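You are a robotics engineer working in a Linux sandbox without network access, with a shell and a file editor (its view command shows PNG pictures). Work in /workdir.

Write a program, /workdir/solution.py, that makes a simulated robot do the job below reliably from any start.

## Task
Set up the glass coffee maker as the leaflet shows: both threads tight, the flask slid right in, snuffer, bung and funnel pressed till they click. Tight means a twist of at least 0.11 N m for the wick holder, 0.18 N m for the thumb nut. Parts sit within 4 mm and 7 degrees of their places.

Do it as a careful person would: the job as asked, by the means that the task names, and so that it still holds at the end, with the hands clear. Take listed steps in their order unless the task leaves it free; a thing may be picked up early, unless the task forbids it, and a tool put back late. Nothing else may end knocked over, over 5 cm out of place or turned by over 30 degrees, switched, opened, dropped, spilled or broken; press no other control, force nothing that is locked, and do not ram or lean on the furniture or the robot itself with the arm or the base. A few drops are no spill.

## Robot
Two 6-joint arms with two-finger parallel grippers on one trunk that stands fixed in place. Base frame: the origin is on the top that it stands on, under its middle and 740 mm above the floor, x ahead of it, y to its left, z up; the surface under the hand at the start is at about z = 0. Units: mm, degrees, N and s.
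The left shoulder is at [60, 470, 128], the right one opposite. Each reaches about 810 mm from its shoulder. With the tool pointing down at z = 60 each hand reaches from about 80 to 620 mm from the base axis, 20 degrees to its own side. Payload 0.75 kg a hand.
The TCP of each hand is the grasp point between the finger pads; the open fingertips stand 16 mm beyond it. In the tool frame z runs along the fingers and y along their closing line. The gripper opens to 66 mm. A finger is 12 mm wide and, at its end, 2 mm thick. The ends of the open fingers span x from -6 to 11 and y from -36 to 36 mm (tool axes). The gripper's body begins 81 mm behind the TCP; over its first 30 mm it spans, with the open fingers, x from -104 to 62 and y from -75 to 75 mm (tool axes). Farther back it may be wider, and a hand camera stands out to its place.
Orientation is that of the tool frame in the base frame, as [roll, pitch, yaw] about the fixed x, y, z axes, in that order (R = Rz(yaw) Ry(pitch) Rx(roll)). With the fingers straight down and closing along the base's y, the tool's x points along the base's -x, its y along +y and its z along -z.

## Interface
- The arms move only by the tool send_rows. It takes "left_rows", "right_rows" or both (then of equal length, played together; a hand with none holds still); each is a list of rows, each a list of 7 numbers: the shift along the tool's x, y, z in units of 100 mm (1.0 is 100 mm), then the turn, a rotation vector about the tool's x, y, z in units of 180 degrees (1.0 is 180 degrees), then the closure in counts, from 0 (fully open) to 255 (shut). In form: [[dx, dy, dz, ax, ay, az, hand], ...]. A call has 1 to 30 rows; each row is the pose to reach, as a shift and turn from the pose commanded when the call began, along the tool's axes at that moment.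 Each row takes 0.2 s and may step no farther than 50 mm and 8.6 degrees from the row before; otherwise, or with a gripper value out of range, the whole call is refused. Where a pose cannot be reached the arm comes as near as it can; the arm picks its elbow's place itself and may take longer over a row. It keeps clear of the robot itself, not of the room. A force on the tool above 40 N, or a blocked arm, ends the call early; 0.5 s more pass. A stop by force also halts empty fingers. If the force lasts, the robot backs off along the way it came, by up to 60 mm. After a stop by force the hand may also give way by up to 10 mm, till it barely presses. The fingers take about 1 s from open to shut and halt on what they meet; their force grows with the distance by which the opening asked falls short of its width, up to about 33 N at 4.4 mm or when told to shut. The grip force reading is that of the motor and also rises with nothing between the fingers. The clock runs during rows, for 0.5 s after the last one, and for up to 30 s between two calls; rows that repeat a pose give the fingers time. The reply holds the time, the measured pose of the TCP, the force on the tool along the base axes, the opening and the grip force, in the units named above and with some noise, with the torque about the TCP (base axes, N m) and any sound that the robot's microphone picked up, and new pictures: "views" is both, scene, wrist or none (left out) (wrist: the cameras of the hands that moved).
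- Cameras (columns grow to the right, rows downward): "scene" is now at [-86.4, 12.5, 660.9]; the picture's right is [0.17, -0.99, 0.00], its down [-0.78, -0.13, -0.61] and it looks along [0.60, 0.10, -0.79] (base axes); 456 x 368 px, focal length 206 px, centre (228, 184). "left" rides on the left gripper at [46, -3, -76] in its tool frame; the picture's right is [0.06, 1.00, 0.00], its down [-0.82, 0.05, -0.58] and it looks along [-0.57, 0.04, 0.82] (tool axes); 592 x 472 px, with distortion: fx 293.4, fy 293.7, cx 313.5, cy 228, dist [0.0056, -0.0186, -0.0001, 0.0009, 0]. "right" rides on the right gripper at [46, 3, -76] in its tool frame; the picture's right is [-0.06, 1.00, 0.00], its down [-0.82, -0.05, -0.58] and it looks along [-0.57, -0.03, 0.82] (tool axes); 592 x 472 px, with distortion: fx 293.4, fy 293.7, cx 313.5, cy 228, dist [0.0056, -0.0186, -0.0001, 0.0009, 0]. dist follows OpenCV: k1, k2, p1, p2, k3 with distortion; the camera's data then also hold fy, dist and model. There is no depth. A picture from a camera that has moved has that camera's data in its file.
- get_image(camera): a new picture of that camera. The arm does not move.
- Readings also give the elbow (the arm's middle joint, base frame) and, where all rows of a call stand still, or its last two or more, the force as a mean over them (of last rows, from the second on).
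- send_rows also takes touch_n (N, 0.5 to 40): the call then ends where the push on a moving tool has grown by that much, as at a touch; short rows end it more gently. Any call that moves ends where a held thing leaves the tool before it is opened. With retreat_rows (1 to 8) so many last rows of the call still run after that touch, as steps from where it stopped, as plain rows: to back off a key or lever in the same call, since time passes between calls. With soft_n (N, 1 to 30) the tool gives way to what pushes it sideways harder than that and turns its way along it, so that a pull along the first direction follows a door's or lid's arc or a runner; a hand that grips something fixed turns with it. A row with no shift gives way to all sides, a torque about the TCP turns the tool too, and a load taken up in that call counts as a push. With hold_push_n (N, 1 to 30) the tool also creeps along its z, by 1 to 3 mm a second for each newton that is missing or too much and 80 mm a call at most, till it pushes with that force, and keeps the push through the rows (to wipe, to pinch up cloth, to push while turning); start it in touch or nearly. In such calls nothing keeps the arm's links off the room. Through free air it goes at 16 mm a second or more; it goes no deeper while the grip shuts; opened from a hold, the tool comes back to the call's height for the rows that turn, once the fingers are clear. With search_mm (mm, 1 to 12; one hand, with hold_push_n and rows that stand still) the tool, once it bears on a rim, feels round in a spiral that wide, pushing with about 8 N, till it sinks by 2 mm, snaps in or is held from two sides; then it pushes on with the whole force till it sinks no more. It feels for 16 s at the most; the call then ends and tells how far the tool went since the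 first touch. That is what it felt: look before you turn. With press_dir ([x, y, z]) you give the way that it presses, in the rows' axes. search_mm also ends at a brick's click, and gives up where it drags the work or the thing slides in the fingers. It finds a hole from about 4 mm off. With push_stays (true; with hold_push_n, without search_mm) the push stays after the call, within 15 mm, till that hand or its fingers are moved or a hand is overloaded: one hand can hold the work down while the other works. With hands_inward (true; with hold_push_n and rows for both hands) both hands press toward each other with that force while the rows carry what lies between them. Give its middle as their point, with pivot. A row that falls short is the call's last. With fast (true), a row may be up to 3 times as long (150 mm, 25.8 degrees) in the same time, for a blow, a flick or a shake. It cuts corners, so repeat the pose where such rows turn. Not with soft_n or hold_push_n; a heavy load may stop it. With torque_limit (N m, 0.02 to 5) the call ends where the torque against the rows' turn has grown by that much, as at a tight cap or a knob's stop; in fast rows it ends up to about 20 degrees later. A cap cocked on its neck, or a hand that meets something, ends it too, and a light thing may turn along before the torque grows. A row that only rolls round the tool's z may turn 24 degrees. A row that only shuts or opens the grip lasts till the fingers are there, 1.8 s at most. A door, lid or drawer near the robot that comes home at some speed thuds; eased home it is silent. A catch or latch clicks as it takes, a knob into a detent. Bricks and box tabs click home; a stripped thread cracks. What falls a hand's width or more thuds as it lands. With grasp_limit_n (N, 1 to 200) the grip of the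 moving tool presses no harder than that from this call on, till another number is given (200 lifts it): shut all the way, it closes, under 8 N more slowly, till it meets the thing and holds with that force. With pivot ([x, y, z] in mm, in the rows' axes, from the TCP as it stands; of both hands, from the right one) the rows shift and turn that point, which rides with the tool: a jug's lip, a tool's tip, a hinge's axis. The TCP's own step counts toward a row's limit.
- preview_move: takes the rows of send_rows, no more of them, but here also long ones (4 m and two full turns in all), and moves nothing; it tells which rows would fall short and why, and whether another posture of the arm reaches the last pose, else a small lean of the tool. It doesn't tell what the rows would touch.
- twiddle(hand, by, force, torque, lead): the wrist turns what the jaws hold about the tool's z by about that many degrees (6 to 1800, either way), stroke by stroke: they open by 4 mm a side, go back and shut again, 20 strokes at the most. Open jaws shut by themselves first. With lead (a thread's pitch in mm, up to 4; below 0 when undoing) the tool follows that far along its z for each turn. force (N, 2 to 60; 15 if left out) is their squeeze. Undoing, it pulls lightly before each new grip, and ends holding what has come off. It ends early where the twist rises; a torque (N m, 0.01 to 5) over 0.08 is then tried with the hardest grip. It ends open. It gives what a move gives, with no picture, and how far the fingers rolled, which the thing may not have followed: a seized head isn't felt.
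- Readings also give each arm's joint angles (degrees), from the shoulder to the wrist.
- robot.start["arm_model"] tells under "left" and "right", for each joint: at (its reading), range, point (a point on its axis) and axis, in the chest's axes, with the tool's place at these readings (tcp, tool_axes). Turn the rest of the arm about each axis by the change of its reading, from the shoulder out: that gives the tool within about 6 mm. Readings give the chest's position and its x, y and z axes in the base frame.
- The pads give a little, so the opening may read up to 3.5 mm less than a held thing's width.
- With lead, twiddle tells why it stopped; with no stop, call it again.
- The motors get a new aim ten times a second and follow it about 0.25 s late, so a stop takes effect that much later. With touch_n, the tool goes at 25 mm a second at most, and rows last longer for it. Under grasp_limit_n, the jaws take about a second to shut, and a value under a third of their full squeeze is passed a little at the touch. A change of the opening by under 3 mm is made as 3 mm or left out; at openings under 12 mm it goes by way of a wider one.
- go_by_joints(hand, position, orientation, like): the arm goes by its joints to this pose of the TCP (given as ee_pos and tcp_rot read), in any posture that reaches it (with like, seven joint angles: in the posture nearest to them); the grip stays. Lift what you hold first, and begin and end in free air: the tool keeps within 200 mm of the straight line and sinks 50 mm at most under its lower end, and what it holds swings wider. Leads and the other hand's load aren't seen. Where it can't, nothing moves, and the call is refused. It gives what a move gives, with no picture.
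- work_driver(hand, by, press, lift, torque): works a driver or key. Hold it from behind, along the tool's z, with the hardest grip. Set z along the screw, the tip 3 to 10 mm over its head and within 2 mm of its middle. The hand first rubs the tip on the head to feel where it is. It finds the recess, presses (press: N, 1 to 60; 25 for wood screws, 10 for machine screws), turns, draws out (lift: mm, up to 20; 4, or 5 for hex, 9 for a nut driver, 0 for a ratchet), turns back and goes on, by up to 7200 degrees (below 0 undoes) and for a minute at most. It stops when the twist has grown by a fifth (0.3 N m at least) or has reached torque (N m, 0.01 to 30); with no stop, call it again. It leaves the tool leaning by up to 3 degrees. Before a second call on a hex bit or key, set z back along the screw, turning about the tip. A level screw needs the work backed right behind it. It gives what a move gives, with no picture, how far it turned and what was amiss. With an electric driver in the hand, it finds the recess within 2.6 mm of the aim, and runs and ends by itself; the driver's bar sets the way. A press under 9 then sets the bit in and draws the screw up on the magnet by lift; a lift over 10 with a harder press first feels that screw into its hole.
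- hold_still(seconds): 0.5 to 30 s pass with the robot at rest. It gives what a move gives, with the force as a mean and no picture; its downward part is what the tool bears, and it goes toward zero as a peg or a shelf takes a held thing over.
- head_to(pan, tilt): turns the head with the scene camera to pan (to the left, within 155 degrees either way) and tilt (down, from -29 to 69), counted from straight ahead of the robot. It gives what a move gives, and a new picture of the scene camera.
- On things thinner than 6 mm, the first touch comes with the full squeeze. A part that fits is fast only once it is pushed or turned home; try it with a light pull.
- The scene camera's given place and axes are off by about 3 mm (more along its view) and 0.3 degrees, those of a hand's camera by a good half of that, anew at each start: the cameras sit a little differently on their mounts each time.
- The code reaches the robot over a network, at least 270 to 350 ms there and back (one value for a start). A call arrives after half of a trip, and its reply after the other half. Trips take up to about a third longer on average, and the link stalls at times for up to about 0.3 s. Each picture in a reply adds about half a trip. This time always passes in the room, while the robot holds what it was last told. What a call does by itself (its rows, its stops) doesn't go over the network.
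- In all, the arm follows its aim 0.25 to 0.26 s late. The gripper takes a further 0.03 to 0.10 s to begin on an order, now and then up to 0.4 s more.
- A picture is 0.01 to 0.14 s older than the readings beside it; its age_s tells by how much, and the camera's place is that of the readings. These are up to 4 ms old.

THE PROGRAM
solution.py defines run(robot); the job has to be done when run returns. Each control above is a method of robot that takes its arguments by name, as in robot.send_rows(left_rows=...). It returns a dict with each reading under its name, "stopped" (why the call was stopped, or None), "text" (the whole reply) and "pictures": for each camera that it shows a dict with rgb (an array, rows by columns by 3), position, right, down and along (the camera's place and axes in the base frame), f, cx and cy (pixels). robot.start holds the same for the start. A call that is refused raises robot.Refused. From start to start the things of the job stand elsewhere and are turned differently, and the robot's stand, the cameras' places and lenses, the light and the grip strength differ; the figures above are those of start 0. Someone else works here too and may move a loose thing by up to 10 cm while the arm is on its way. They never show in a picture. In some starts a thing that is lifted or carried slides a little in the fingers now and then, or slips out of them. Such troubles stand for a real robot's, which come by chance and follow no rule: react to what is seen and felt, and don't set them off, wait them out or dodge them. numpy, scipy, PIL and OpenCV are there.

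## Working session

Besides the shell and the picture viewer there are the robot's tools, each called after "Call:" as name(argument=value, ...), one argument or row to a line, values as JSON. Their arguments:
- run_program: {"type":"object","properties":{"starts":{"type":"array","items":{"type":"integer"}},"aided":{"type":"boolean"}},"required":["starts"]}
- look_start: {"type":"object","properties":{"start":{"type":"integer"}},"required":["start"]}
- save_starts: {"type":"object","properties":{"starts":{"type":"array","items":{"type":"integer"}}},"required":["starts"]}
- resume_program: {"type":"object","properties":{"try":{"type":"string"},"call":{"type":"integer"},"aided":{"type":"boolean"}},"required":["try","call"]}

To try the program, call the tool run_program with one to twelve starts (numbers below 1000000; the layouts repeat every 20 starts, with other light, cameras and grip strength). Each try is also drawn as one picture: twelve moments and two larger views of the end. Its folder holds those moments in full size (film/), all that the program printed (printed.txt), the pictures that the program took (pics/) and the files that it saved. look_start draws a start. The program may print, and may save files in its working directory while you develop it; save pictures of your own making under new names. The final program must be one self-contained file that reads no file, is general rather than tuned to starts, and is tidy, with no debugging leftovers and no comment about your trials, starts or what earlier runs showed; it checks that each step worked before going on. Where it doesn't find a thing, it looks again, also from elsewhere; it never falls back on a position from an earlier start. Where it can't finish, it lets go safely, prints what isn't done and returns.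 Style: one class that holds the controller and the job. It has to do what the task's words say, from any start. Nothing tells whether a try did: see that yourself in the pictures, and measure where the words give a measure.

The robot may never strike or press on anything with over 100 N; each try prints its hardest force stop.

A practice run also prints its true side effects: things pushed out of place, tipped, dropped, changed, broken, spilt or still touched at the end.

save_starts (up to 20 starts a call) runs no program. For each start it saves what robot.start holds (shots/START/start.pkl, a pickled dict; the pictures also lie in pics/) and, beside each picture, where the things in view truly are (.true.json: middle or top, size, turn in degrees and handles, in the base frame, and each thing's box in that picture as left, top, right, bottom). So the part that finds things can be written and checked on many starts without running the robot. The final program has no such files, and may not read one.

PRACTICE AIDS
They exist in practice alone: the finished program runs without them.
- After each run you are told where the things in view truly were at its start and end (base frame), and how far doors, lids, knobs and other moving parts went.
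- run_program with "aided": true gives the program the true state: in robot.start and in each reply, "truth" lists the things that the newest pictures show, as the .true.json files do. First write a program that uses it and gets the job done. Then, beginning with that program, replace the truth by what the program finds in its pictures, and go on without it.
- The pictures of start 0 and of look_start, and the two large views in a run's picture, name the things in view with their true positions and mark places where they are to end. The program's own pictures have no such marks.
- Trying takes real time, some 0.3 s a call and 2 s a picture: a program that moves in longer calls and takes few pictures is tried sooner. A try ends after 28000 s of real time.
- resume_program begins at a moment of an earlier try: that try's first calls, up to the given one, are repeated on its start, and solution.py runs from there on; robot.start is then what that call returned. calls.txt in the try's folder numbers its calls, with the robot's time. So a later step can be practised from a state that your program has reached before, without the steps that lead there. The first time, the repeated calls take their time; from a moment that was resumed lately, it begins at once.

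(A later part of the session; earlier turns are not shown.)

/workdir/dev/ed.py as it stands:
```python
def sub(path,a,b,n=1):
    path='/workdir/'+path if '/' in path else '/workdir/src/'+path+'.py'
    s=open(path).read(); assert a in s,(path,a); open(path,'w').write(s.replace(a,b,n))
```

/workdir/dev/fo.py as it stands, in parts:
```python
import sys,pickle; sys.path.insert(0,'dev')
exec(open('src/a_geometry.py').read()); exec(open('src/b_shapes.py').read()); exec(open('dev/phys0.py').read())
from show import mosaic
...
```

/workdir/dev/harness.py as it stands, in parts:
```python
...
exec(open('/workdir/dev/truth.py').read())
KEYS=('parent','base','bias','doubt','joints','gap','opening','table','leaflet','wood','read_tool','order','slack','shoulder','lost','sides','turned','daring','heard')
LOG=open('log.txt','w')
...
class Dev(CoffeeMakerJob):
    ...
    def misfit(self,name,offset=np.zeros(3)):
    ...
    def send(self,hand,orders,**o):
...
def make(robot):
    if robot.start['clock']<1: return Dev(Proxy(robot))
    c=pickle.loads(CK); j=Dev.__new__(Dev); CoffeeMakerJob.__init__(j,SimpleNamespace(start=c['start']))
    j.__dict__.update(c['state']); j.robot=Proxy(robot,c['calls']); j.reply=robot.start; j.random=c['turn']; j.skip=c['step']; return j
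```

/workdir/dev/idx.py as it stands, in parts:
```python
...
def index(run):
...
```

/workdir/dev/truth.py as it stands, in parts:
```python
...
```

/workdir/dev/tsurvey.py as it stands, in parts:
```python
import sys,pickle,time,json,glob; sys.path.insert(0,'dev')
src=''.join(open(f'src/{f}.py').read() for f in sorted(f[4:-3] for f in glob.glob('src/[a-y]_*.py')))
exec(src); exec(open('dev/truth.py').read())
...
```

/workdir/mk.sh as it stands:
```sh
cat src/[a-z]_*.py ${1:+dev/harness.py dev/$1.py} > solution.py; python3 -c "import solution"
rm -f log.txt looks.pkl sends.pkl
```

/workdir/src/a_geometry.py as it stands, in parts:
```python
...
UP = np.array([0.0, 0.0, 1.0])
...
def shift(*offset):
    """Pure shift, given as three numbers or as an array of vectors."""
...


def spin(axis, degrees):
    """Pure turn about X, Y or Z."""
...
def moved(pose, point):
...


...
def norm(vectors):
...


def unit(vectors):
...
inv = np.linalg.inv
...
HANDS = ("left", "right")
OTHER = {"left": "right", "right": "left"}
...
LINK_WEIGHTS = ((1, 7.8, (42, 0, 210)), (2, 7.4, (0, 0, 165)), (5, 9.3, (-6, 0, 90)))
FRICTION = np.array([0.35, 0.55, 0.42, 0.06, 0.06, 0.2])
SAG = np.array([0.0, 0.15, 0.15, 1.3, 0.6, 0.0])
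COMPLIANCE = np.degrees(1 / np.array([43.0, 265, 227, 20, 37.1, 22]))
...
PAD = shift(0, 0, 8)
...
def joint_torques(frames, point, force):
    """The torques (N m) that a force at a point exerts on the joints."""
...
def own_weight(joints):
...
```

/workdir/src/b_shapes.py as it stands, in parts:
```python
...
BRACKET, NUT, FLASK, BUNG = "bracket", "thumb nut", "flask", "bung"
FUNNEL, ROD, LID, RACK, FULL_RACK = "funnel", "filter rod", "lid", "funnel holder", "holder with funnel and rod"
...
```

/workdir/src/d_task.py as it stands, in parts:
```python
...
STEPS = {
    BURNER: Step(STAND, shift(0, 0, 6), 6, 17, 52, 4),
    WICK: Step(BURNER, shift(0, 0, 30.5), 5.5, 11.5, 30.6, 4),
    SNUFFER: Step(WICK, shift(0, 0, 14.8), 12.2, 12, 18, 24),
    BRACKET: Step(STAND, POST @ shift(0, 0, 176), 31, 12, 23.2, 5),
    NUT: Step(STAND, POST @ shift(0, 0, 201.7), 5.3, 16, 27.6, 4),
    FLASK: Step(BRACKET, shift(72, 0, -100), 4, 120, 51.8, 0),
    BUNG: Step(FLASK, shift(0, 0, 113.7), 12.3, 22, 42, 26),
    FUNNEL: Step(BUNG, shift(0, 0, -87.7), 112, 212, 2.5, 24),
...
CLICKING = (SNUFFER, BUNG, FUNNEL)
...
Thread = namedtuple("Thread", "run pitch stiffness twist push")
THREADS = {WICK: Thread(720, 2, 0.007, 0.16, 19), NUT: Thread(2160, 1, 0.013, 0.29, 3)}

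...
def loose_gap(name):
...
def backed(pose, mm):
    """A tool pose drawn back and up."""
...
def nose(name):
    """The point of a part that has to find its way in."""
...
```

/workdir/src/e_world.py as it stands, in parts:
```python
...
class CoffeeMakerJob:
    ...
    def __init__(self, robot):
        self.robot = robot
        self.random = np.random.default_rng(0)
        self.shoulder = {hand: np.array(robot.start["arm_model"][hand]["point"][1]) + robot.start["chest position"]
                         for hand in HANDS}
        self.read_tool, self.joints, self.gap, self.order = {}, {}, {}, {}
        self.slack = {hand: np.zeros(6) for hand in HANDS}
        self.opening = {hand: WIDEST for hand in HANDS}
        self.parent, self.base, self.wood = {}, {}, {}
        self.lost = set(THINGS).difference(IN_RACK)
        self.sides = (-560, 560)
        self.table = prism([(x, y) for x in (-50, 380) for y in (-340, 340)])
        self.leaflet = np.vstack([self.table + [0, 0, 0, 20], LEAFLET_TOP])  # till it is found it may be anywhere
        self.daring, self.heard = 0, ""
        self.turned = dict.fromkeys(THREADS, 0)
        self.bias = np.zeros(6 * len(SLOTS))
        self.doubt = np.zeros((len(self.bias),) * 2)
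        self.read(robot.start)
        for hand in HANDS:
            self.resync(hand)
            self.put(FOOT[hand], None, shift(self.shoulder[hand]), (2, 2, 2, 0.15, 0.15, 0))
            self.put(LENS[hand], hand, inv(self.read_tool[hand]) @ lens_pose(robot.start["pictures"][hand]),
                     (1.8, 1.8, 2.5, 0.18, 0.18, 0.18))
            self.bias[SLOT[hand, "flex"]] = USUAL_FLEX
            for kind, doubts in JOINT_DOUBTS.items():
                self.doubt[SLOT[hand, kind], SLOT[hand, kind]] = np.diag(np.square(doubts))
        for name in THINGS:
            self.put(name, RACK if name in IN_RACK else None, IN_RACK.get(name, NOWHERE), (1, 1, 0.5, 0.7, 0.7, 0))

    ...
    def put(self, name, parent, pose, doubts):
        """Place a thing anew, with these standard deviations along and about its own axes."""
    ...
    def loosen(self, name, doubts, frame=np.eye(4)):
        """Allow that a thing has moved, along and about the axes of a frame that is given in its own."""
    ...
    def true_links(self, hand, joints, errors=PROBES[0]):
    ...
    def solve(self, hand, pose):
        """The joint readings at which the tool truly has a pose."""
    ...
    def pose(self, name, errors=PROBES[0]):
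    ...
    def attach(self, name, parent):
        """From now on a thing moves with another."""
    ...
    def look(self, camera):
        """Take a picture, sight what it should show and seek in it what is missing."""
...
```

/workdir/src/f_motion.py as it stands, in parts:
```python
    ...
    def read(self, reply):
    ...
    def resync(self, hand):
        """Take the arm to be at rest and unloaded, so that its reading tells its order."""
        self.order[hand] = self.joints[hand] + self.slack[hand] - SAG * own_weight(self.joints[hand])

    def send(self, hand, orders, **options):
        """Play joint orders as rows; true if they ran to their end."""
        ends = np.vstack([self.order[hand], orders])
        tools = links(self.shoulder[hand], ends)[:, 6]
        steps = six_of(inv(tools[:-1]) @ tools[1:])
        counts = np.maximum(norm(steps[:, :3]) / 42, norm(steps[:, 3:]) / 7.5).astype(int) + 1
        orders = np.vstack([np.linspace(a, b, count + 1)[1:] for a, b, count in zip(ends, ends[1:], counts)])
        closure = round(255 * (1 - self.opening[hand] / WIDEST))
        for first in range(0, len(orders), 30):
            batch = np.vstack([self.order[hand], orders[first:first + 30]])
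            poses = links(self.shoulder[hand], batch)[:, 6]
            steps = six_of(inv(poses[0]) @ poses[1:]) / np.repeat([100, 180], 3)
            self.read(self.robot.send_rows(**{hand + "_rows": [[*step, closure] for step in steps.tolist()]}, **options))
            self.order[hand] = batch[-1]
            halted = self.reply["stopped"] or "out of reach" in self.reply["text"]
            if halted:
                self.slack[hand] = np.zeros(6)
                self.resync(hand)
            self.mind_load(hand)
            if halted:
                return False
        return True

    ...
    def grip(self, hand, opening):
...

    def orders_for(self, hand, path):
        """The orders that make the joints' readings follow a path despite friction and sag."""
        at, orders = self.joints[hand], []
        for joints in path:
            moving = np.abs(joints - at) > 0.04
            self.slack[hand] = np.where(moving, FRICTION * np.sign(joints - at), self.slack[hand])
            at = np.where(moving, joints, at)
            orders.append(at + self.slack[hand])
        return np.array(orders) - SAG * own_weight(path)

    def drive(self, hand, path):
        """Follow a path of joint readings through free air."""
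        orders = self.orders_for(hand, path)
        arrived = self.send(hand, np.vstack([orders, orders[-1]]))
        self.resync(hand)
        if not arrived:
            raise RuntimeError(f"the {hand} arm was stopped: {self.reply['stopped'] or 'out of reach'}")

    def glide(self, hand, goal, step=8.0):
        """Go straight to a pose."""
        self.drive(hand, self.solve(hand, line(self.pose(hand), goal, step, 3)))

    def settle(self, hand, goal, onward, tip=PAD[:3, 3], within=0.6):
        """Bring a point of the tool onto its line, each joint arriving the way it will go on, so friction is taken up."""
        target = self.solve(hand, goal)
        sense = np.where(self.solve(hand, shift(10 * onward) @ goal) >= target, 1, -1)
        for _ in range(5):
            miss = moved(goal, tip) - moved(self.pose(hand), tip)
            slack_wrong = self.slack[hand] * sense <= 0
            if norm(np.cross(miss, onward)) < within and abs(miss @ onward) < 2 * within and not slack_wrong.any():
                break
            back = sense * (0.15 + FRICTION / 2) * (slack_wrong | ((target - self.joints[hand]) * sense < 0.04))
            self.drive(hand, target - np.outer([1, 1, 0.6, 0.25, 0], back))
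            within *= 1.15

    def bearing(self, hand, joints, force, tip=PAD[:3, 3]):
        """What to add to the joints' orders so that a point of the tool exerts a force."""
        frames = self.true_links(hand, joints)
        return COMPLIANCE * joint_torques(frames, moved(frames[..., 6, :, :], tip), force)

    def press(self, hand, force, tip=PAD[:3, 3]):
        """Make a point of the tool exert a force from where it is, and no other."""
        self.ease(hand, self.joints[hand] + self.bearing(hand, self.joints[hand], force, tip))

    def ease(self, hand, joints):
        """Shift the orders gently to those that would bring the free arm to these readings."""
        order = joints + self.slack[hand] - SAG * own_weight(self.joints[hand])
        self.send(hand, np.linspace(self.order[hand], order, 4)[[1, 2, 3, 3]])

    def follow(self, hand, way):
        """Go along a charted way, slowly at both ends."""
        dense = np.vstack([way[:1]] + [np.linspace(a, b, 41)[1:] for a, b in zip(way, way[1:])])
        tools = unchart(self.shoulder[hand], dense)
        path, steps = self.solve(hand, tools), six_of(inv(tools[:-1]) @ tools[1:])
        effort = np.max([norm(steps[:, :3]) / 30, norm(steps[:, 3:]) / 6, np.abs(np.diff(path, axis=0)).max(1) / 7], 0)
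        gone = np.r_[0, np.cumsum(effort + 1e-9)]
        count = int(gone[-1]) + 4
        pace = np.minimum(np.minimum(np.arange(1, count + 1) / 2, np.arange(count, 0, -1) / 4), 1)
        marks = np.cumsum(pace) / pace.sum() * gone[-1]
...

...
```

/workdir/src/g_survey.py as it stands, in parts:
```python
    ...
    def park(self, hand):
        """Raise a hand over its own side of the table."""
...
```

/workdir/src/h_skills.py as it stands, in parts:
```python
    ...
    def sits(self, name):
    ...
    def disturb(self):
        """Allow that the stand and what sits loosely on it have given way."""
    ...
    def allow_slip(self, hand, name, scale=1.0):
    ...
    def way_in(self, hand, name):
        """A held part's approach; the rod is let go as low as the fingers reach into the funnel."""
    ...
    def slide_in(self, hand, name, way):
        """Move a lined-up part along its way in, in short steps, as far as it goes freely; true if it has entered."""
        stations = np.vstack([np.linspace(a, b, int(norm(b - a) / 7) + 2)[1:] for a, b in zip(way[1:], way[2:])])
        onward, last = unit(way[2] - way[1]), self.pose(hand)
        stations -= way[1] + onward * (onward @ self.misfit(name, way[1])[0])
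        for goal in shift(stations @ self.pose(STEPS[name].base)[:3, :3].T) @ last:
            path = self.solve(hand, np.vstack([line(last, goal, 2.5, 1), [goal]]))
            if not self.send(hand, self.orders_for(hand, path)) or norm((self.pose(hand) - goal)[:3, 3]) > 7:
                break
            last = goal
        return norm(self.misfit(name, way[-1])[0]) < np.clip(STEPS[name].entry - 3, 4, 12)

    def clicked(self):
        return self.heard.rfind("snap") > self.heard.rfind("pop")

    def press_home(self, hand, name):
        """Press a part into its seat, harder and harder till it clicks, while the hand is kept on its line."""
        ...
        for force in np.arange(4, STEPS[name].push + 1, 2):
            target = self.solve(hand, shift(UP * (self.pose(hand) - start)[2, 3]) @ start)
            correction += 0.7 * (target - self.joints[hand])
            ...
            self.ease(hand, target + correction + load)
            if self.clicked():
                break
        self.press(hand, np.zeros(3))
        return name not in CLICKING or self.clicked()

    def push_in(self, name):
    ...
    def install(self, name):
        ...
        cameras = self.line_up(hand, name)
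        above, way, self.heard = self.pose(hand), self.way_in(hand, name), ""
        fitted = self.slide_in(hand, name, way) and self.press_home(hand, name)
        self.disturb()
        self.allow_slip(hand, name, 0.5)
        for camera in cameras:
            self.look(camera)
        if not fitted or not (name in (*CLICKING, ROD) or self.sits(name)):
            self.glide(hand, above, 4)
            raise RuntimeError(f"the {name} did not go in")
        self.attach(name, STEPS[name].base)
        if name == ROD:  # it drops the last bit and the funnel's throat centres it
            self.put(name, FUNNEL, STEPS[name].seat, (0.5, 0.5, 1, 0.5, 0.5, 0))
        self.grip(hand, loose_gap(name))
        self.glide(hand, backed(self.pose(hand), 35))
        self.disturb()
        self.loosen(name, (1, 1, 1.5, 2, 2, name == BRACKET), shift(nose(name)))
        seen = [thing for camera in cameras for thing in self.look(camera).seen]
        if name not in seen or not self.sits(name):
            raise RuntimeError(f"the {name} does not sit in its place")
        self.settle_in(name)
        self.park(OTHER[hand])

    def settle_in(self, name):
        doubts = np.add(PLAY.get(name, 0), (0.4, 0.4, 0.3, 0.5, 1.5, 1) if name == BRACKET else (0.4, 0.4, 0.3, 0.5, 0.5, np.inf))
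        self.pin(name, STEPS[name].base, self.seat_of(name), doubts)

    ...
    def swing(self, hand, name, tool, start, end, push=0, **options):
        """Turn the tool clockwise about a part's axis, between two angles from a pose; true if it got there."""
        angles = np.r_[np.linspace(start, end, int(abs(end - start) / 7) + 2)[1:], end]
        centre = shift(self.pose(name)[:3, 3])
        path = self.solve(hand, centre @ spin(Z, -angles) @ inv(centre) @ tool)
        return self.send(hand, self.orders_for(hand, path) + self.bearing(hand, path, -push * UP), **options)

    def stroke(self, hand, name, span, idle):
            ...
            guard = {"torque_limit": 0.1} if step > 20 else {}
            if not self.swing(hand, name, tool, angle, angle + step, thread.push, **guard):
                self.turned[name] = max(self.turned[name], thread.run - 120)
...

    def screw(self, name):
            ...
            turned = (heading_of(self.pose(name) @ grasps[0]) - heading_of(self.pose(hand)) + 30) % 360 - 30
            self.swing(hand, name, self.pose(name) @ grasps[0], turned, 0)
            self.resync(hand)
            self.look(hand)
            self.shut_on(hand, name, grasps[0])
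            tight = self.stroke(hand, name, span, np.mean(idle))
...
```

Call:
resume_program(
  try="039_start1",
  call=501,
)

```text
start 1: the program ran to its end; ended at 1269 s after 57 calls; force stops 0; side effects: none; picture: runs/043_start1/film.png
truly, at the start (base frame, mm): coffee maker stand middle [221.0, -12.0, 104.0], turned 94.0 degrees; spirit burner middle [297.0, -221.0, 18.0], turned 106.0 degrees; flask bracket middle [101.0, -177.0, 10.0], turned 104.0 degrees; coffee flask middle [233.0, 204.0, 63.0], turned 69.0 degrees; filter rod middle [100.0, 288.0, 75.0], turned 57.0 degrees; funnel lid middle [243.0, 323.0, 17.0], turned 119.0 degrees; wick holder middle [354.0, 8.0, 14.0], turned 67.0 degrees; snuffer cap middle [257.0, -321.0, 9.0], turned 61.0 degrees; thumb nut middle [168.0, -379.0, 12.0], turned 70.0 degrees; rubber bung middle [351.0, 95.0, 12.0], turned 110.0 degrees; glass funnel middle [56.0, 221.0, 127.0], turned 57.0 degrees; funnel holder middle [70.0, 248.0, 65.0], turned 57.0 degrees
truly, at the end (base frame, mm): coffee maker stand middle [224.0, -15.0, 104.0], turned 89.0 degrees; spirit burner middle [224.0, 1.0, 24.0], turned 13.0 degrees; flask bracket middle [225.0, -26.0, 186.0], turned 88.0 degrees; coffee flask middle [226.0, -1.0, 139.0], turned 128.0 degrees; filter rod middle [100.0, 288.0, 75.0], turned 57.0 degrees; funnel lid middle [243.0, 323.0, 17.0], turned 119.0 degrees; wick holder middle [224.0, 1.0, 46.0], turned -166.0 degrees; snuffer cap middle [224.0, 1.0, 56.0], turned 135.0 degrees; thumb nut middle [224.0, -72.0, 207.0], turned -82.0 degrees; rubber bung middle [351.0, 95.0, 12.0], turned 110.0 degrees; glass funnel middle [56.0, 221.0, 127.0], turned 57.0 degrees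; funnel holder middle [70.0, 248.0, 65.0], turned 57.0 degrees
0.7 -0.3  0.4] qerr [-0.04 -0.5   0.93 -0.08 -0.71 -0.16] after [ 0.2 -0.1  0.2] 
1 perr [-0.8 -0.7 -0.2] qerr [ 0.09 -0.39  0.63  0.04 -0.51 -0.01] after [-0.1 -0.2  0.1] 
1 perr [ 0.7 -0.3  0.3] qerr [-0.08 -0.33  0.62  0.   -0.41 -0.13] after [ 0.2 -0.1  0.2] 
1 perr [-0.5 -1.  -0.4] qerr [ 0.11 -0.73  1.17 -0.1  -0.86 -0.12] after [-0.1 -0.2  0.1] 
1 perr [ 0.8 -0.3  0.2] qerr [-0.07 -0.4   0.72 -0.06 -0.47  0.08] after [ 0.2 -0.1  0.2] 
1 perr [-0.4 -1.   0.2] qerr [ 0.08 -0.41  0.73 -0.03 -0.39  0.09] after [-0.1 -0.2  0.1] 
1 perr [ 1.1 -0.2 -0.3] qerr [-0.11 -0.51  0.84 -0.03 -0.56 -0.23] after [ 0.2 -0.1  0.2] 
-1 perr [ 1.3 -1.  -1.5] qerr [-0.06 -0.9   1.24 -0.17 -0.8  -0.22] after [0.1 0.2 0.1] [74.6, 30.1, 0.0, 37.2, -10.4, 106.8, 58.3]
-1 perr [ 0.8 -1.1 -3.4] qerr [-0.02 -0.79  0.68 -0.1  -0.52  0.06] after [-0.3  0.2  0.2] [74.6, 29.3, 0.0, 39.9, -10.3, 105.1, 58.8]
-1 perr [ 0.6 -0.9 -3.2] qerr [-0.02 -0.72  0.61 -0.08 -0.5   0.01] after [-0.2  0.1  0.3] [74.7, 28.6, 0.0, 42.0, -10.3, 103.7, 59.0]
-1 perr [-0.1 -1.1 -3.6] qerr [ 0.02 -0.7   0.49  0.05 -0.44 -0.07] after [-0.2  0.2  0.2] [74.7, 28.1, 0.0, 44.0, -10.1, 102.3, 59.1]
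-1 perr [ 0.1 -1.6 -3.3] qerr [ 0.02 -0.95  0.96  0.02 -0.71 -0.27] after [-0.2  0.1  0.2] [74.7, 27.8, 0.0, 45.4, -10.1, 101.2, 59.1]
-1 perr [ 0.8 -0.3 -3.8] qerr [-0.13 -0.71  0.49  0.1  -0.58 -0.43] after [0.1 0.2 0.2] [74.6, 27.1, 0.0, 47.6, -10.0, 99.8, 59.2]
-1 perr [ 0.3 -1.2 -3.7] qerr [ 0.11 -0.98  0.91 -0.28 -0.79 -0.25] after [-0.2  0.2  0.2] [74.8, 27.0, 0.0, 48.8, -10.3, 98.8, 59.5]
1 perr [-0.3 -0.2 -1.1] qerr [ 0.06 -0.27  0.24 -0.07 -0.27 -0.08] after [-0.1 -0.3  0.1] [74.8, 27.6, 0.0, 47.0, -10.4, 100.2, 59.2]
1 perr [ 1.7  0.8 -0.1] qerr [-0.21 -0.13  0.19 -0.03 -0.26 -0.19] after [ 0.2 -0.3 -0.1] [74.6, 27.8, 0.0, 45.5, -10.4, 101.3, 58.9]
1 perr [ 0.6 -0.3 -0.1] qerr [ 0.   -0.59  0.99 -0.18 -0.78 -0.11] after [-0.1 -0.2  0.1] [74.8, 28.7, 0.0, 42.9, -10.5, 103.2, 58.9]
1 perr [-1.4 -0.9  0.1] qerr [ 0.08 -0.52  0.93  0.23 -0.69 -0.08] after [-0.  -0.1  0. ] [74.9, 29.2, 0.0, 41.0, -10.2, 104.5, 58.7]
1 perr [ 1.2 -0.7  0.2] qerr [-0.06 -0.52  0.92 -0.16 -0.5   0.04] after [ 0.2 -0.1  0.1] [74.7, 29.8, 0.0, 38.9, -10.6, 105.8, 58.5]
1 perr [-0.1 -0.6  0.1] qerr [ 0.08 -0.58  1.03 -0.17 -0.71  0.12] after [-0.1 -0.2  0.1] [74.9, 30.7, 0.0, 36.4, -10.8, 107.6, 58.3]
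1 perr [ 0.5  0.1 -0. ] qerr [ 0.02  0.04 -0.11 -0.22  0.1   0.09] after [0.2 0.1 0.4] [74.8, 31.0, 0.0, 35.0, -10.8, 108.4, 58.0]
```

```bash
cd /workdir; cat > /tmp/p.py <<'E'
import sys; sys.path.insert(0,'dev')
from ed import sub
def between(f,a,b,new):
    s=open(f'src/{f}.py').read(); i=s.index(a); k=s.index(b,i); open(f'src/{f}.py','w').write(s[:i]+new+s[k:])
sub('e_world','''        self.slack = {hand: np.zeros(6) for hand in HANDS}
''','''        self.slack, self.came = {}, {hand: np.zeros(6) for hand in HANDS}
''')
sub('f_motion','''        self.order[hand] = self.joints[hand] + self.slack[hand] - SAG * own_weight(self.joints[hand])
''','''        self.order[hand], self.slack[hand] = self.joints[hand] - SAG * own_weight(self.joints[hand]), np.zeros(6)
''')
sub('f_motion','''                self.slack[hand] = np.zeros(6)
                self.resync(hand)
            self.mind''','''                self.resync(hand)
            self.mind''')
between('f_motion','    def orders_for(','    def glide(','''    def orders_for(self, hand, path):
        """The orders that make the joints' readings go on from the first of a path despite friction and sag."""
        at, orders = path[0], []
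        for joints in path[1:]:
            moving = np.abs(joints - at) > 0.04
            self.came[hand] = np.where(moving, np.sign(joints - at), self.came[hand])
            self.slack[hand] = np.where(moving, FRICTION * self.came[hand], self.slack[hand])
            at = np.where(moving, joints, at)
            orders.append(at + self.slack[hand])
        return np.array(orders) - SAG * own_weight(path[1:])

    def drive(self, hand, path):
        """Follow a path of joint readings through free air, and ease off at its end so that the arm does not creep."""
        orders = self.orders_for(hand, np.vstack([self.joints[hand], path]))
        arrived = self.send(hand, np.vstack([orders, orders[-1], orders[-1] - self.slack[hand]]))
        self.resync(hand)
        if not arrived:
            raise RuntimeError(f"the {hand} arm was stopped: {self.reply['stopped'] or 'out of reach'}")

''')
between('f_motion','    def settle(','    def follow(','''    def settle(self, hand, goal, onward, tip=PAD[:3, 3], within=0.6):
        """Bring a point of the tool onto its line; each joint arrives the way that it will go on."""
        target = self.solve(hand, goal)
        ahead = self.solve(hand, shift(10 * onward) @ goal) - target
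        sense = np.where(np.where(np.abs(ahead) > 0.1, ahead, self.came[hand]) >= 0, 1, -1)
        for _ in range(5):
            miss = moved(goal, tip) - moved(self.pose(hand), tip)
            against = self.came[hand] != sense
            if norm(np.cross(miss, onward)) < within and abs(miss @ onward) < 2 * within and not against[:3].any():
                break
            back = sense * (0.15 + FRICTION / 2) * (against | ((target - self.joints[hand]) * sense < 0.04))
            self.drive(hand, target - np.outer([1, 1, 0.6, 0.25, 0], back))
            within *= 1.15

    def bearing(self, hand, joints, force, tip=PAD[:3, 3]):
        """What to add to the joints' orders so that a point of the tool exerts a force."""
        frames = self.true_links(hand, joints)
        return COMPLIANCE * joint_torques(frames, moved(frames[..., 6, :, :], tip), force)

    def press(self, hand, force, tip=PAD[:3, 3], correction=0):
        """Make a point of the tool exert a force from where it is, and no other."""
        joints = self.joints[hand]
        load = self.bearing(hand, joints, force, tip)
        self.slack[hand] = FRICTION * np.sign(load) * (np.abs(load) > norm(force) / 100)
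        order = joints + correction + load + self.slack[hand] - SAG * own_weight(joints)
        self.send(hand, np.linspace(self.order[hand], order, 4)[[1, 2, 3, 3]])

''')
between('h_skills','            target = self.solve(hand, shift(UP * (self.pose(hand) - start)','            if self.clicked()','''            strayed = self.solve(hand, self.level_with(hand, start)) - self.joints[hand]
            correction += 0.7 * strayed
            self.press(hand, force * way, correction=strayed + correction)
''')
sub('h_skills','''    def clicked(self):''','''    def level_with(self, hand, pose):
        """A pose raised or lowered to the tool's present height."""
        return shift(UP * (self.pose(hand) - pose)[2, 3]) @ pose

    def clicked(self):''')
between('h_skills','        """Move a lined-up part along','    def level_with','''        """Move a lined-up part along its way in, in short steps, as far as it goes freely; true if it has entered."""
        offsets = np.vstack([np.linspace(a, b, int(norm(b - a) / 2.3) + 2)[1:] for a, b in zip(way[1:], way[2:])])
        onward = unit(way[2] - way[1])
        offsets -= way[1] + onward * (onward @ self.misfit(name, way[1])[0])
        goals = shift(offsets @ self.pose(STEPS[name].base)[:3, :3].T) @ self.pose(hand)
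        orders = self.orders_for(hand, np.vstack([self.joints[hand], self.solve(hand, goals)]))
        for rows in np.array_split(np.arange(len(goals)), (len(goals) + 2) // 3):
            if not self.send(hand, orders[[*rows, rows[-1]]]) or norm((self.pose(hand) - goals[rows[-1]])[:3, 3]) > 7:
                break
        return norm(self.misfit(name, way[-1])[0]) < np.clip(STEPS[name].entry - 3, 4, 12)

''')
between('h_skills','        above, way, self.heard =','    def settle_in(','''        above, way, self.heard = self.pose(hand), self.way_in(hand, name), ""
        entered = self.slide_in(hand, name, way)
        if entered:
            self.press_home(hand, name)
        self.disturb()
        self.allow_slip(hand, name, 0.5)
        for camera in cameras:
            self.look(camera)
        if not entered or not (name in (*CLICKING, ROD) or self.sits(name)):
            self.glide(hand, above, 4)
            raise RuntimeError(f"the {name} did not go in")
        self.attach(name, STEPS[name].base)
        if name == ROD:  # it drops the last bit and the funnel's throat centres it
            self.put(name, FUNNEL, STEPS[name].seat, (0.5, 0.5, 1, 0.5, 0.5, 0))
        self.grip(hand, loose_gap(name))
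        self.glide(hand, backed(self.pose(hand), 35))
        self.disturb()
        self.loosen(name, (1, 1, 1.5, 2, 2, name == BRACKET), shift(nose(name)))
        seen = [thing for camera in cameras for thing in self.look(camera).seen]
        if not (self.clicked() if name in CLICKING else name in seen and self.sits(name)):
            raise RuntimeError(f"the {name} is not home")
        self.settle_in(name)
        self.park(OTHER[hand])

''')
sub('h_skills','''        self.press(hand, np.zeros(3))
        return name not in CLICKING or self.clicked()
''','''        self.press(hand, np.zeros(3))
''')
sub('h_skills','''        angles = np.r_[np.linspace(start, end, int(abs(end - start) / 7) + 2)[1:], end]
        centre = shift(self.pose(name)[:3, 3])
        path = self.solve(hand, centre @ spin(Z, -angles) @ inv(centre) @ tool)
        return self.send(hand, self.orders_for(hand, path) + self.bearing(hand, path, -push * UP), **options)''','''        angles = np.r_[np.linspace(start, end, int(abs(end - start) / 7) + 2), end]
        centre = shift(self.pose(name)[:3, 3])
        path = self.solve(hand, centre @ spin(Z, -angles) @ inv(centre) @ tool)
        return self.send(hand, self.orders_for(hand, path) + self.bearing(hand, path[1:], -push * UP), **options)''')
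sub('h_skills','if not self.swing(hand, name, tool, angle, angle + step, thread.push, **guard):','if not self.swing(hand, name, self.level_with(hand, tool), angle, angle + step, thread.push, **guard):')
sub('h_skills','''            self.swing(hand, name, self.pose(name) @ grasps[0], turned, 0)
            self.resync(hand)
''','''            self.swing(hand, name, self.pose(name) @ grasps[0], turned, 0)
            self.press(hand, np.zeros(3))
            self.resync(hand)
''')
sub('d_task','5.5, 11.5, 30.6','5.5, 12.5, 30.6'); sub('d_task','12.2, 12, 18, 24','12.2, 13, 18, 24'); sub('d_task','4, 120, 51.8','4, 121.5, 51.8'); sub('d_task','12.3, 22, 42, 26','12.3, 25, 42, 26')
sub('d_task','0.16, 19)','0.16, 17)')
sub('a_geometry','FRICTION = np.array([0.35, 0.55, 0.42,','FRICTION = np.array([0.32, 0.55, 0.38,')
s=open('dev/harness.py').read().replace("'slack',","'slack','came',").replace("j.__dict__.update(c['state']);","j.__dict__.update(c['state']); [j.resync(h) for h in HANDS];"); open('dev/harness.py','w').write(s)
E
python3 /tmp/p.py; ./rs 039_start1 501
```

```text
(no output)
```

Call:
resume_program(
  try="039_start1",
  call=501,
  aided=true,
)

```text
start 1: the program ran to its end; ended at 1556 s after 194 calls; force stops 0; side effects: none; picture: runs/044_start1/film.png
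truly, at the start (base frame, mm): coffee maker stand middle [221.0, -12.0, 104.0], turned 94.0 degrees; spirit burner middle [297.0, -221.0, 18.0], turned 106.0 degrees; flask bracket middle [101.0, -177.0, 10.0], turned 104.0 degrees; coffee flask middle [233.0, 204.0, 63.0], turned 69.0 degrees; filter rod middle [100.0, 288.0, 75.0], turned 57.0 degrees; funnel lid middle [243.0, 323.0, 17.0], turned 119.0 degrees; wick holder middle [354.0, 8.0, 14.0], turned 67.0 degrees; snuffer cap middle [257.0, -321.0, 9.0], turned 61.0 degrees; thumb nut middle [168.0, -379.0, 12.0], turned 70.0 degrees; rubber bung middle [351.0, 95.0, 12.0], turned 110.0 degrees; glass funnel middle [56.0, 221.0, 127.0], turned 57.0 degrees; funnel holder middle [70.0, 248.0, 65.0], turned 57.0 degrees
truly, at the end (base frame, mm): coffee maker stand middle [224.0, -15.0, 104.0], turned 89.0 degrees; spirit burner middle [224.0, 0.0, 24.0], turned 13.0 degrees; flask bracket middle [224.0, -26.0, 186.0], turned 88.0 degrees; coffee flask middle [225.0, -1.0, 139.0], turned 128.0 degrees; filter rod middle [225.0, -2.0, 249.0], turned 125.0 degrees; funnel lid middle [225.0, -1.0, 328.0], turned -173.0 degrees; wick holder middle [224.0, 0.0, 46.0], turned -166.0 degrees; thumb nut middle [223.0, -72.0, 207.0], turned -82.0 degrees; rubber bung middle [225.0, -1.0, 201.0], turned 110.0 degrees; glass funnel middle [225.0, -1.0, 209.0], turned 150.0 degrees
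bung@501 funn@552 filt@607 lid@655 end t1556 wall 370 cpu 45
```

```bash
cd /workdir; grep -E "press|heard|misfit|===|push_in" runs/044_start1/log.txt | sed 's/install\///; s/  */ /g; s/T\[.*\]//' | cut -c1-100; grep -c settle runs/044_start1/log.txt; tail -150 runs/044_start1/log.txt | grep -E "^      (funnel |lid|filter|bung|flask|bracket|stand)" | tail -9 | cut -c1-140
```

```text
=== install bung call 501 t1157 wall 1 cpu 1
 misfit bung [-1.45 0.11 1.1 ] lean 0.2 doubt 0.27
 misfit bung [0.36 1.08 0.35] lean 0.3 doubt 0.24
 misfit bung [ 0.13 0.83 -0.24] lean 0.3 doubt 0.22
 misfit bung [ 0.13 0.83 -0.24] lean 0.3 doubt 0.22
 misfit bung [-0.1 0.09 1.35] lean 0.2 doubt 0.44
540 t1240 press_home/press l n4 p[225.9 -0.3 221.2] F[ 1.3 -2.7 9. ]  g40.6
541 t1242 press_home/press l n4 p[225.9 -0.4 221.2] F[ 0.7 -2.9 8.8]  g40.6
542 t1244 press_home/press l n4 p[226. -0.5 221. ] F[ 0.9 -4.1 12.8]  g40.6
543 t1245 press_home/press l n4 p[225.9 -0.1 221. ] F[ 1. -0.7 10.4]  g40.6
544 t1247 press_home/press l n4 p[226. -0.2 220.1] F[ 0.2 -3.3 14.4]  g40.6 
 ~ heard: snap
545 t1248 press_home/press l n4 p[225.9 -0.2 220.3] F[ 0.2 -2.2 1.4]  g40.6
=== push_in flask call 552 t1265 wall 103 cpu 17
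 misfit flask [-0.47 0.32 0.07] lean 0.9 doubt 0.28
=== install funnel call 552 t1265 wall 103 cpu 17
 misfit funnel [ 0.12 -0.01 1.1 ] lean 0.2 doubt 0.67
 misfit funnel [ 0.12 -0.01 1.1 ] lean 0.2 doubt 0.67
 misfit funnel [ 0.56 0.03 -0.08] lean 0.4 doubt 1.53
592 t1345 press_home/press l n4 p[251.4 19.4 320.1] F[ 2.9 -1.5 8.8]  g3.8
593 t1347 press_home/press l n4 p[250.6 19. 320.1] F[2.2 0.6 8.5]  g3.8
594 t1349 press_home/press l n4 p[249.8 19.6 320.1] F[4.2 2.8 9.5]  g3.8
595 t1350 press_home/press l n4 p[249.1 19.9 319.8] F[ 5.1 3.4 12.6]  g3.8
596 t1352 press_home/press l n4 p[249.1 19.8 319.7] F[ 4.8 2.3 15.5]  g3.8
597 t1354 press_home/press l n4 p[249. 20.2 319.5] F[ 4. 6.4 15.7]  g3.8
598 t1355 press_home/press l n4 p[249. 20.1 319.4] F[ 5.4 3.7 21. ]  g3.6
599 t1357 press_home/press l n4 p[248.9 20.2 318.9] F[ 5.5 5.3 22.4]  g3.6 
 ~ heard: snap
600 t1358 press_home/press l n4 p[248.8 20.4 319.1] F[ 0.3 -2.5 3.7]  g3.6
=== push_in flask call 607 t1375 wall 211 cpu 27
 misfit flask [-0.83 1.11 -0.04] lean 0.9 doubt 0.53
=== install filter rod call 607 t1375 wall 211 cpu 27
 misfit filter rod [ 2.75 -0.54 2.2 ] lean 0.4 doubt 0.73
 misfit filter rod [-1.3 1.89 -2.33] lean 0.1 doubt 0.66
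 misfit filter rod [-1.3 1.89 -2.33] lean 0.1 doubt 0.66
 misfit filter rod [-1.55 1.22 0.58] lean 0.1 doubt 1.03
648 t1454 press_home/press l n4 p[223.8 -0.2 318.4] F[ 0.4 -2.8 1.7]  g11.6
 misfit filter rod [-0.08 0.84 0.15] lean 0.2 doubt 0.71
=== push_in flask call 655 t1468 wall 298 cpu 35
 misfit flask [-1.14 -0.12 -0.05] lean 0.9 doubt 1.16
=== install lid call 655 t1468 wall 298 cpu 35
 misfit lid [-0.87 0.89 -0.38] lean 0.3 doubt 0.23
 misfit lid [ 0.27 -0.54 0.03] lean 0.2 doubt 0.23
 misfit lid [ 0.27 -0.54 0.03] lean 0.2 doubt 0.23
 misfit lid [ 0.31 -0.39 0.49] lean 0.3 doubt 0.38
687 t1536 press_home/press l n4 p[223.2 1.2 347.3] F[-0.7 2.4 -2.5]  g19.8
 misfit lid [ 0.38 -0.27 1.16] lean 0.5 doubt 0.30
 misfit lid [ 0.27 -0.25 0.96] lean 0.2 doubt 0.32
=== push_in flask call 694 t1551 wall 368 cpu 45
 misfit flask [-0.4 -0.04 -0.1 ] lean 1.2 doubt 1.96
31
      stand        NO n27 fit0.33 ev4 chi0 d400 mv[-0.3  0.1  0.1  0.1 -0.   0.2] err[-1.9 -3.8 -1.2] tilt 0.1/0 yaw -1.1
      funnel       ok n307 fit0.63 ev22 chi2 d297 mv[ 1.5 -0.5 -0.1 -0.3 -0.4  0.1] err[-3.2 -3.1 -0.8] tilt 0.4/0
      lid          ok n358 fit0.56 ev32 chi3 d152 mv[ 0.7 -0.2  0.5  0.4 -0.   0. ] err[-2.5 -2.1  1.9] tilt 0.1/0
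      filter rod   NO n106 fit0.46 ev3 chi1 d222 mv[ 0.4  0.6  0.5  0.1 -0.2  0.1] err[-3.1 -2.6 -0.6] tilt 0.2/0
      funnel       ok n85 fit0.56 ev9 chi0 d340 mv[ 0.4 -0.3 -0.1 -0.  -0.1  0. ] err[-3.1 -2.8 -0.8] tilt 0.3/0
      lid          ok n264 fit0.74 ev42 chi0 d147 mv[-0.4 -0.3 -1.  -0.2  0.2 -0. ] err[-3.3 -2.2  1.1] tilt 0.2/0
      funnel       ok n339 fit0.62 ev22 chi0 d297 mv[ 0.9  0.8  0.2  0.1 -0.2  0. ] err[-3.5 -3.  -0.8] tilt 0.3/0
      lid          ok n386 fit0.56 ev37 chi2 d152 mv[ 0.9 -0.6  0.3  0.1 -0.1 -0. ] err[-3.2 -2.   1.5] tilt 0.2/0
      filter rod   NO n105 fit0.45 ev3 chi1 d222 mv[ 0.2  0.6  0.5  0.2 -0.1  0.1] err[-3.2 -2.4 -0.8] tilt 0.2/0
```

```bash
cd /workdir; python3 - <<'E'
import sys; sys.path.insert(0,'dev')
from ed import sub
sub('d_task','shift(0, 0, -87.7), 112, 212, 2.5, 24)','shift(0, 0, -88.3), 112, 212, 2.5, 30)')
sub('d_task','12.3, 25, 42, 26','12.3, 25, 42, 28')
E
sh mk.sh m1; cat dev/t11.py dev/t12.py dev/tsurvey.py; nproc
```

```text
exec(open('dev/tsurvey.py').read()); exec(open('dev/fake.py').read())
class Mock(CoffeeMakerJob):
    def look(s,c): return SimpleNamespace(seen=list(THINGS))
    def press(s,*a): s.heard='snap'
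    def allow_slip(s,*a): pass
    def doubt_at_nose(s,n):
        h=s.parent[n]; return .1*unit((s.pose(n)-s.pose(LENS[h]))[:3,3]*[1,1,0]+1e-3)
    def shut_on(s,h,n,g):
        s.robot.width[h]=STEPS[n].width; CoffeeMakerJob.shut_on(s,h,n,g); s.robot.width[h]=0 if s.mode=='screw' else s.robot.width[h]
    def grip(s,h,o):
        if o: s.robot.width[h]=0
        CoffeeMakerJob.grip(s,h,o)
    def twist(s,h): return max(0,s.turned[s.cur]-THREADS[s.cur].run)*THREADS[s.cur].stiffness if s.opening[h]==0 else 0
    def go_to_best(s,h,p,c):
        b=CoffeeMakerJob.go_to_best(s,h,p,c); f=sys._getframe(1).f_code.co_name
        if f!='park':
            ch=chart(s.shoulder[h],p[b]); e=''
            if f=='peer': r=s.pose(LENS[h])[:3,3]-sys._getframe(1).f_locals['point']; e=f" d{norm(r):.0f} el{np.degrees(np.arcsin(r[2]/norm(r))):.0f}"
            s.out.append(f"{f[:4]} {h[0]} t{ch[5]:.0f} c{c[b]:.0f}{e}")
        return b
    def persist(s,a,n):
        def b(n):
            try: a(n)
            except RuntimeError as e:
                import traceback; raise RuntimeError(str(e)+' in '+traceback.extract_tb(e.__traceback__)[2].name+'/'+traceback.extract_tb(e.__traceback__)[-3].name)
        return CoffeeMakerJob.persist(s,b,n)
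    def widest_stroke(s,n):
        h,g=CoffeeMakerJob.widest_stroke(s,n); s.out.append(f'span{5*len(g)-5}'); return h,g
Kin.hold_still=lambda s,**a:dict(s.r); Kin.Refused=KeyError
def setup(k):
    r=Kin(k); j=Mock(r); j.out=[]
    j.put(LENS['scene'],None,lens_pose(r.start['pictures']['scene']),np.ones(6)); j.survey_table(j.view('scene',r.start['pictures']['scene']))
    j.sides={17:(-660,560),0:(-575,660),4:(-575,660),10:(-575,660)}.get(k%20,(-600,600))
    for h in HANDS: j.bias[SLOT[h,'flex']]=0
    for n,T in layout(k).items():
        if n in THINGS and n not in IN_RACK: j.put(n,None,T,np.ones(6))
    j.lost=set(); return r,j
if __name__=='__main__':
  for k in map(int,sys.argv[1:]):
    r,j=setup(k); t0=time.time(); print('== layout',k)
    try:
        for n in STEPS:
            j.cur=n; j.out=[]; c0=r.r['clock']; t1=time.time(); j.mode='put'; j.persist(j.install,n)
            if n in THREADS: j.mode='screw'; j.persist(j.screw,n)
            print(f"  {n[:7]:8}{r.r['clock']-c0:4.0f}s {time.time()-t1:3.0f}cpu",' | '.join(j.out),flush=True)
    except RuntimeError as e: print('FAIL',e,j.out)
    print('total',round(r.r['clock']),r.calls,round(time.time()-t0))
exec(open('dev/t11.py').read().split("if __name__")[0])
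def why(j,h,P,**kw):
    q=j.solve(h,P); jr=joint_room(q).min(-1); room=j.clearance(h,q.reshape(-1,6),**kw).reshape(*q.shape[:2],-1); cl=room.min((1,2))
    b=np.argmax(np.minimum(jr,2)*3+cl); return f"jr{jr[b]:.0f} cl{cl[b]:.1f} ball{np.unravel_index(room[b].argmin(),room[b].shape)} t{chart(j.shoulder[h],P[b,0])[5]:.0f}".replace('np.int64','')
for k,name in eval(sys.argv[1]):
    r,j=setup(k)
    for n in STEPS:
        if n==name: break
        j.put(n,STEPS[n].base,STEPS[n].seat,np.ones(6))
    print('layout',k,name,j.pose(name)[:3,3],heading_of(j.pose(name)).round(),'stand',j.pose(STAND)[:3,3],heading_of(j.pose(STAND)).round(),'leaf',[round(-beyond(j.leaflet,j.pose(n)[:3,3])) for n in(name,STAND)])
    G=np.vstack([g for _,g in grasps_of(name)]); st=STEPS[name]
    for h in HANDS:
        print(' ',h,'pick',why(j,h,backed((j.pose(name)@G)[:,None],[0,25,70]),riders=finger_balls(min(st.width+24,66)),partner=[]),'| place',why(j,h,j.pose(st.base)@shift(approach(name))@st.seat@G[:,None],riders=finger_balls(loose_gap(name)),partner=[],ignore=[name]))
import sys,pickle,time,json,glob; sys.path.insert(0,'dev')
src=''.join(open(f'src/{f}.py').read() for f in sorted(f[4:-3] for f in glob.glob('src/[a-y]_*.py')))
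exec(src); exec(open('dev/truth.py').read())
from show import mosaic
class Fake:
    def __init__(s,k): s.start=pickle.load(open(f'shots/{k}/start.pkl','rb'))
def draw(j,v,im,k,names=None,col=(0,255,0),off=(0,0)):
    for n in names or [n for n in SHAPES if n in j.parent]:
        T=j.within(v.camera,n); m=j.model(v,n,T,count=900)
        for u in project(v,carry(T,m.points)): cv2.circle(im,tuple(((u+.5-off)*k).astype(int)),1,col,-1)
2
```

```bash
cd /workdir; sed -i 's/    def press(s,\*a): s.heard=.snap./    def press(s,*a,**k): s.heard="snap"/' dev/t11.py; (timeout 560 python3 dev/t11.py 0 4 10 > /tmp/o1.txt 2>&1 &  timeout 560 python3 dev/t11.py 2 7 15 13 > /tmp/o2.txt 2>&1; wait); cat /tmp/o1.txt /tmp/o2.txt | uniq -c | sed 's/^ *1 //' | cut -c1-170 | grep -v -E "^  [a-z]" | head -60
```

```text
== layout 0
      8 burner: no clear way for the left arm in pick/go_over
FAIL gave up on the burner []
total 4 1 1
== layout 4
      8 burner: no clear way for the left arm in pick/go_over
FAIL gave up on the burner []
total 4 1 1
== layout 10
snuffer: no clear way for the right arm in line_up/line_up
      8 funnel: no clear way for the left arm in pick/go_over
FAIL gave up on the funnel []
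total 1013 461 15
== layout 2
      8 bracket: no clear way for the left arm in pick/go_over
FAIL gave up on the bracket []
total 306 119 7
== layout 7
      8 bracket: no clear way for the left arm in pick/go_over
FAIL gave up on the bracket []
total 477 232 8
== layout 15
      8 funnel: no clear way for the left arm in pick/go_over
FAIL gave up on the funnel []
total 929 404 10
== layout 13
total 946 368 12
```

```bash
cd /workdir; python3 dev/t12.py "[(0,BURNER),(4,BURNER),(10,FUNNEL),(2,BRACKET),(7,BRACKET),(15,FUNNEL)]"; python3 - <<'E'
import json,glob
for k in (0,4,10):
    for f in glob.glob(f'shots/{k}/pics/*scene*.true.json'):
        print(k,[(t['name'][-7:],t['centre'][:2],t['yaw'],t['size'] if 'leaf' in t['name'] else '') for t in json.load(open(f))['things'] if any(w in t['name'] for w in('leaf','burner','stand','holder'))])
E
python3 -c "
import cv2,numpy as np
cv2.imwrite('pics/a.png',np.hstack([cv2.imread(f'shots/{k}/pics/000_scene.png') for k in (0,4,10)]))"
```

```text
layout 0 burner [502. -86.   0.] 71.0 stand [455.35  69.82   0.  ] 81.0 leaf [-223, -182]
  left pick jr11 cl-18.3 ball((1), (33)) t55 | place jr32 cl4.0 ball((2), (44)) t-30
  right pick jr19 cl6.3 ball((0), (44)) t10 | place jr12 cl-15.7 ball((1), (26)) t55
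layout 4 burner [ 567. -149.    0.] 89.0 stand [419.04  81.24   0.  ] 62.0 leaf [-279, -117]
  left pick jr-8 cl-12.2 ball((0), (9)) t-30 | place jr33 cl4.0 ball((2), (44)) t-30
  right pick jr10 cl6.3 ball((0), (44)) t10 | place jr18 cl-11.7 ball((0), (51)) t55
layout 10 funnel [420.24 236.18  18.  ] 112.0 stand [417.12  45.18   0.  ] 109.0 leaf [-113, -103]
  left pick jr7 cl2.6 ball((0), (56)) t40 | place jr18 cl36.9 ball((0), (5)) t60
  right pick jr-3 cl37.0 ball((0), (13)) t45 | place jr-3 cl132.9 ball((2), (0)) t55
layout 2 bracket [ 112.79 -348.39    0.  ] 91.0 stand [167.88 -11.82   0.  ] 71.0 leaf [-232, -229]
  left pick jr-6 cl-52.0 ball((0), (9)) t10 | place jr20 cl7.1 ball((2), (44)) t-20
  right pick jr26 cl-0.7 ball((0), (52)) t-30 | place jr38 cl7.1 ball((2), (52)) t10
layout 7 bracket [ 111.03 -340.18    0.  ] 108.0 stand [146.69  44.94   0.  ] 95.0 leaf [-177, -268]
  left pick jr-7 cl-8.9 ball((1), (8)) t-30 | place jr28 cl7.1 ball((2), (52)) t10
  right pick jr2 cl2.5 ball((0), (60)) t40 | place jr11 cl7.1 ball((2), (44)) t-20
layout 15 funnel [ 56. 180.  18.] 101.0 stand [123.95 -78.04   0.  ] 94.0 leaf [-141, -248]
  left pick jr8 cl2.6 ball((0), (56)) t40 | place jr9 cl136.2 ball((2), (40)) t60
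  right pick jr13 cl2.6 ball((0), (56)) t40 | place jr23 cl119.6 ball((0), (37)) t60
0 [('r stand', [453.0, 55.0], 81.0, ''), (' burner', [502.0, -86.0], 71.0, ''), (' holder', [579.0, -5.0], 120.0, ''), ('leaflet', [174.0, -92.0], 92.0, [420.0, 193.0, 265.0]), (' holder', [362.0, 315.0], 69.0, '')]
4 [('r stand', [412.0, 68.0], 62.0, ''), (' burner', [567.0, -149.0], 89.0, ''), (' holder', [582.0, -57.0], 112.0, ''), ('leaflet', [194.0, 19.0], 87.0, [420.0, 193.0, 265.0]), (' holder', [369.0, 342.0], 125.0, '')]
10 [('r stand', [422.0, 31.0], 109.0, ''), (' burner', [575.0, -164.0], 100.0, ''), (' holder', [603.0, 41.0], 86.0, ''), ('leaflet', [198.0, 154.0], 92.0, [420.0, 193.0, 265.0]), (' holder', [409.0, 264.0], 112.0, '')]
```

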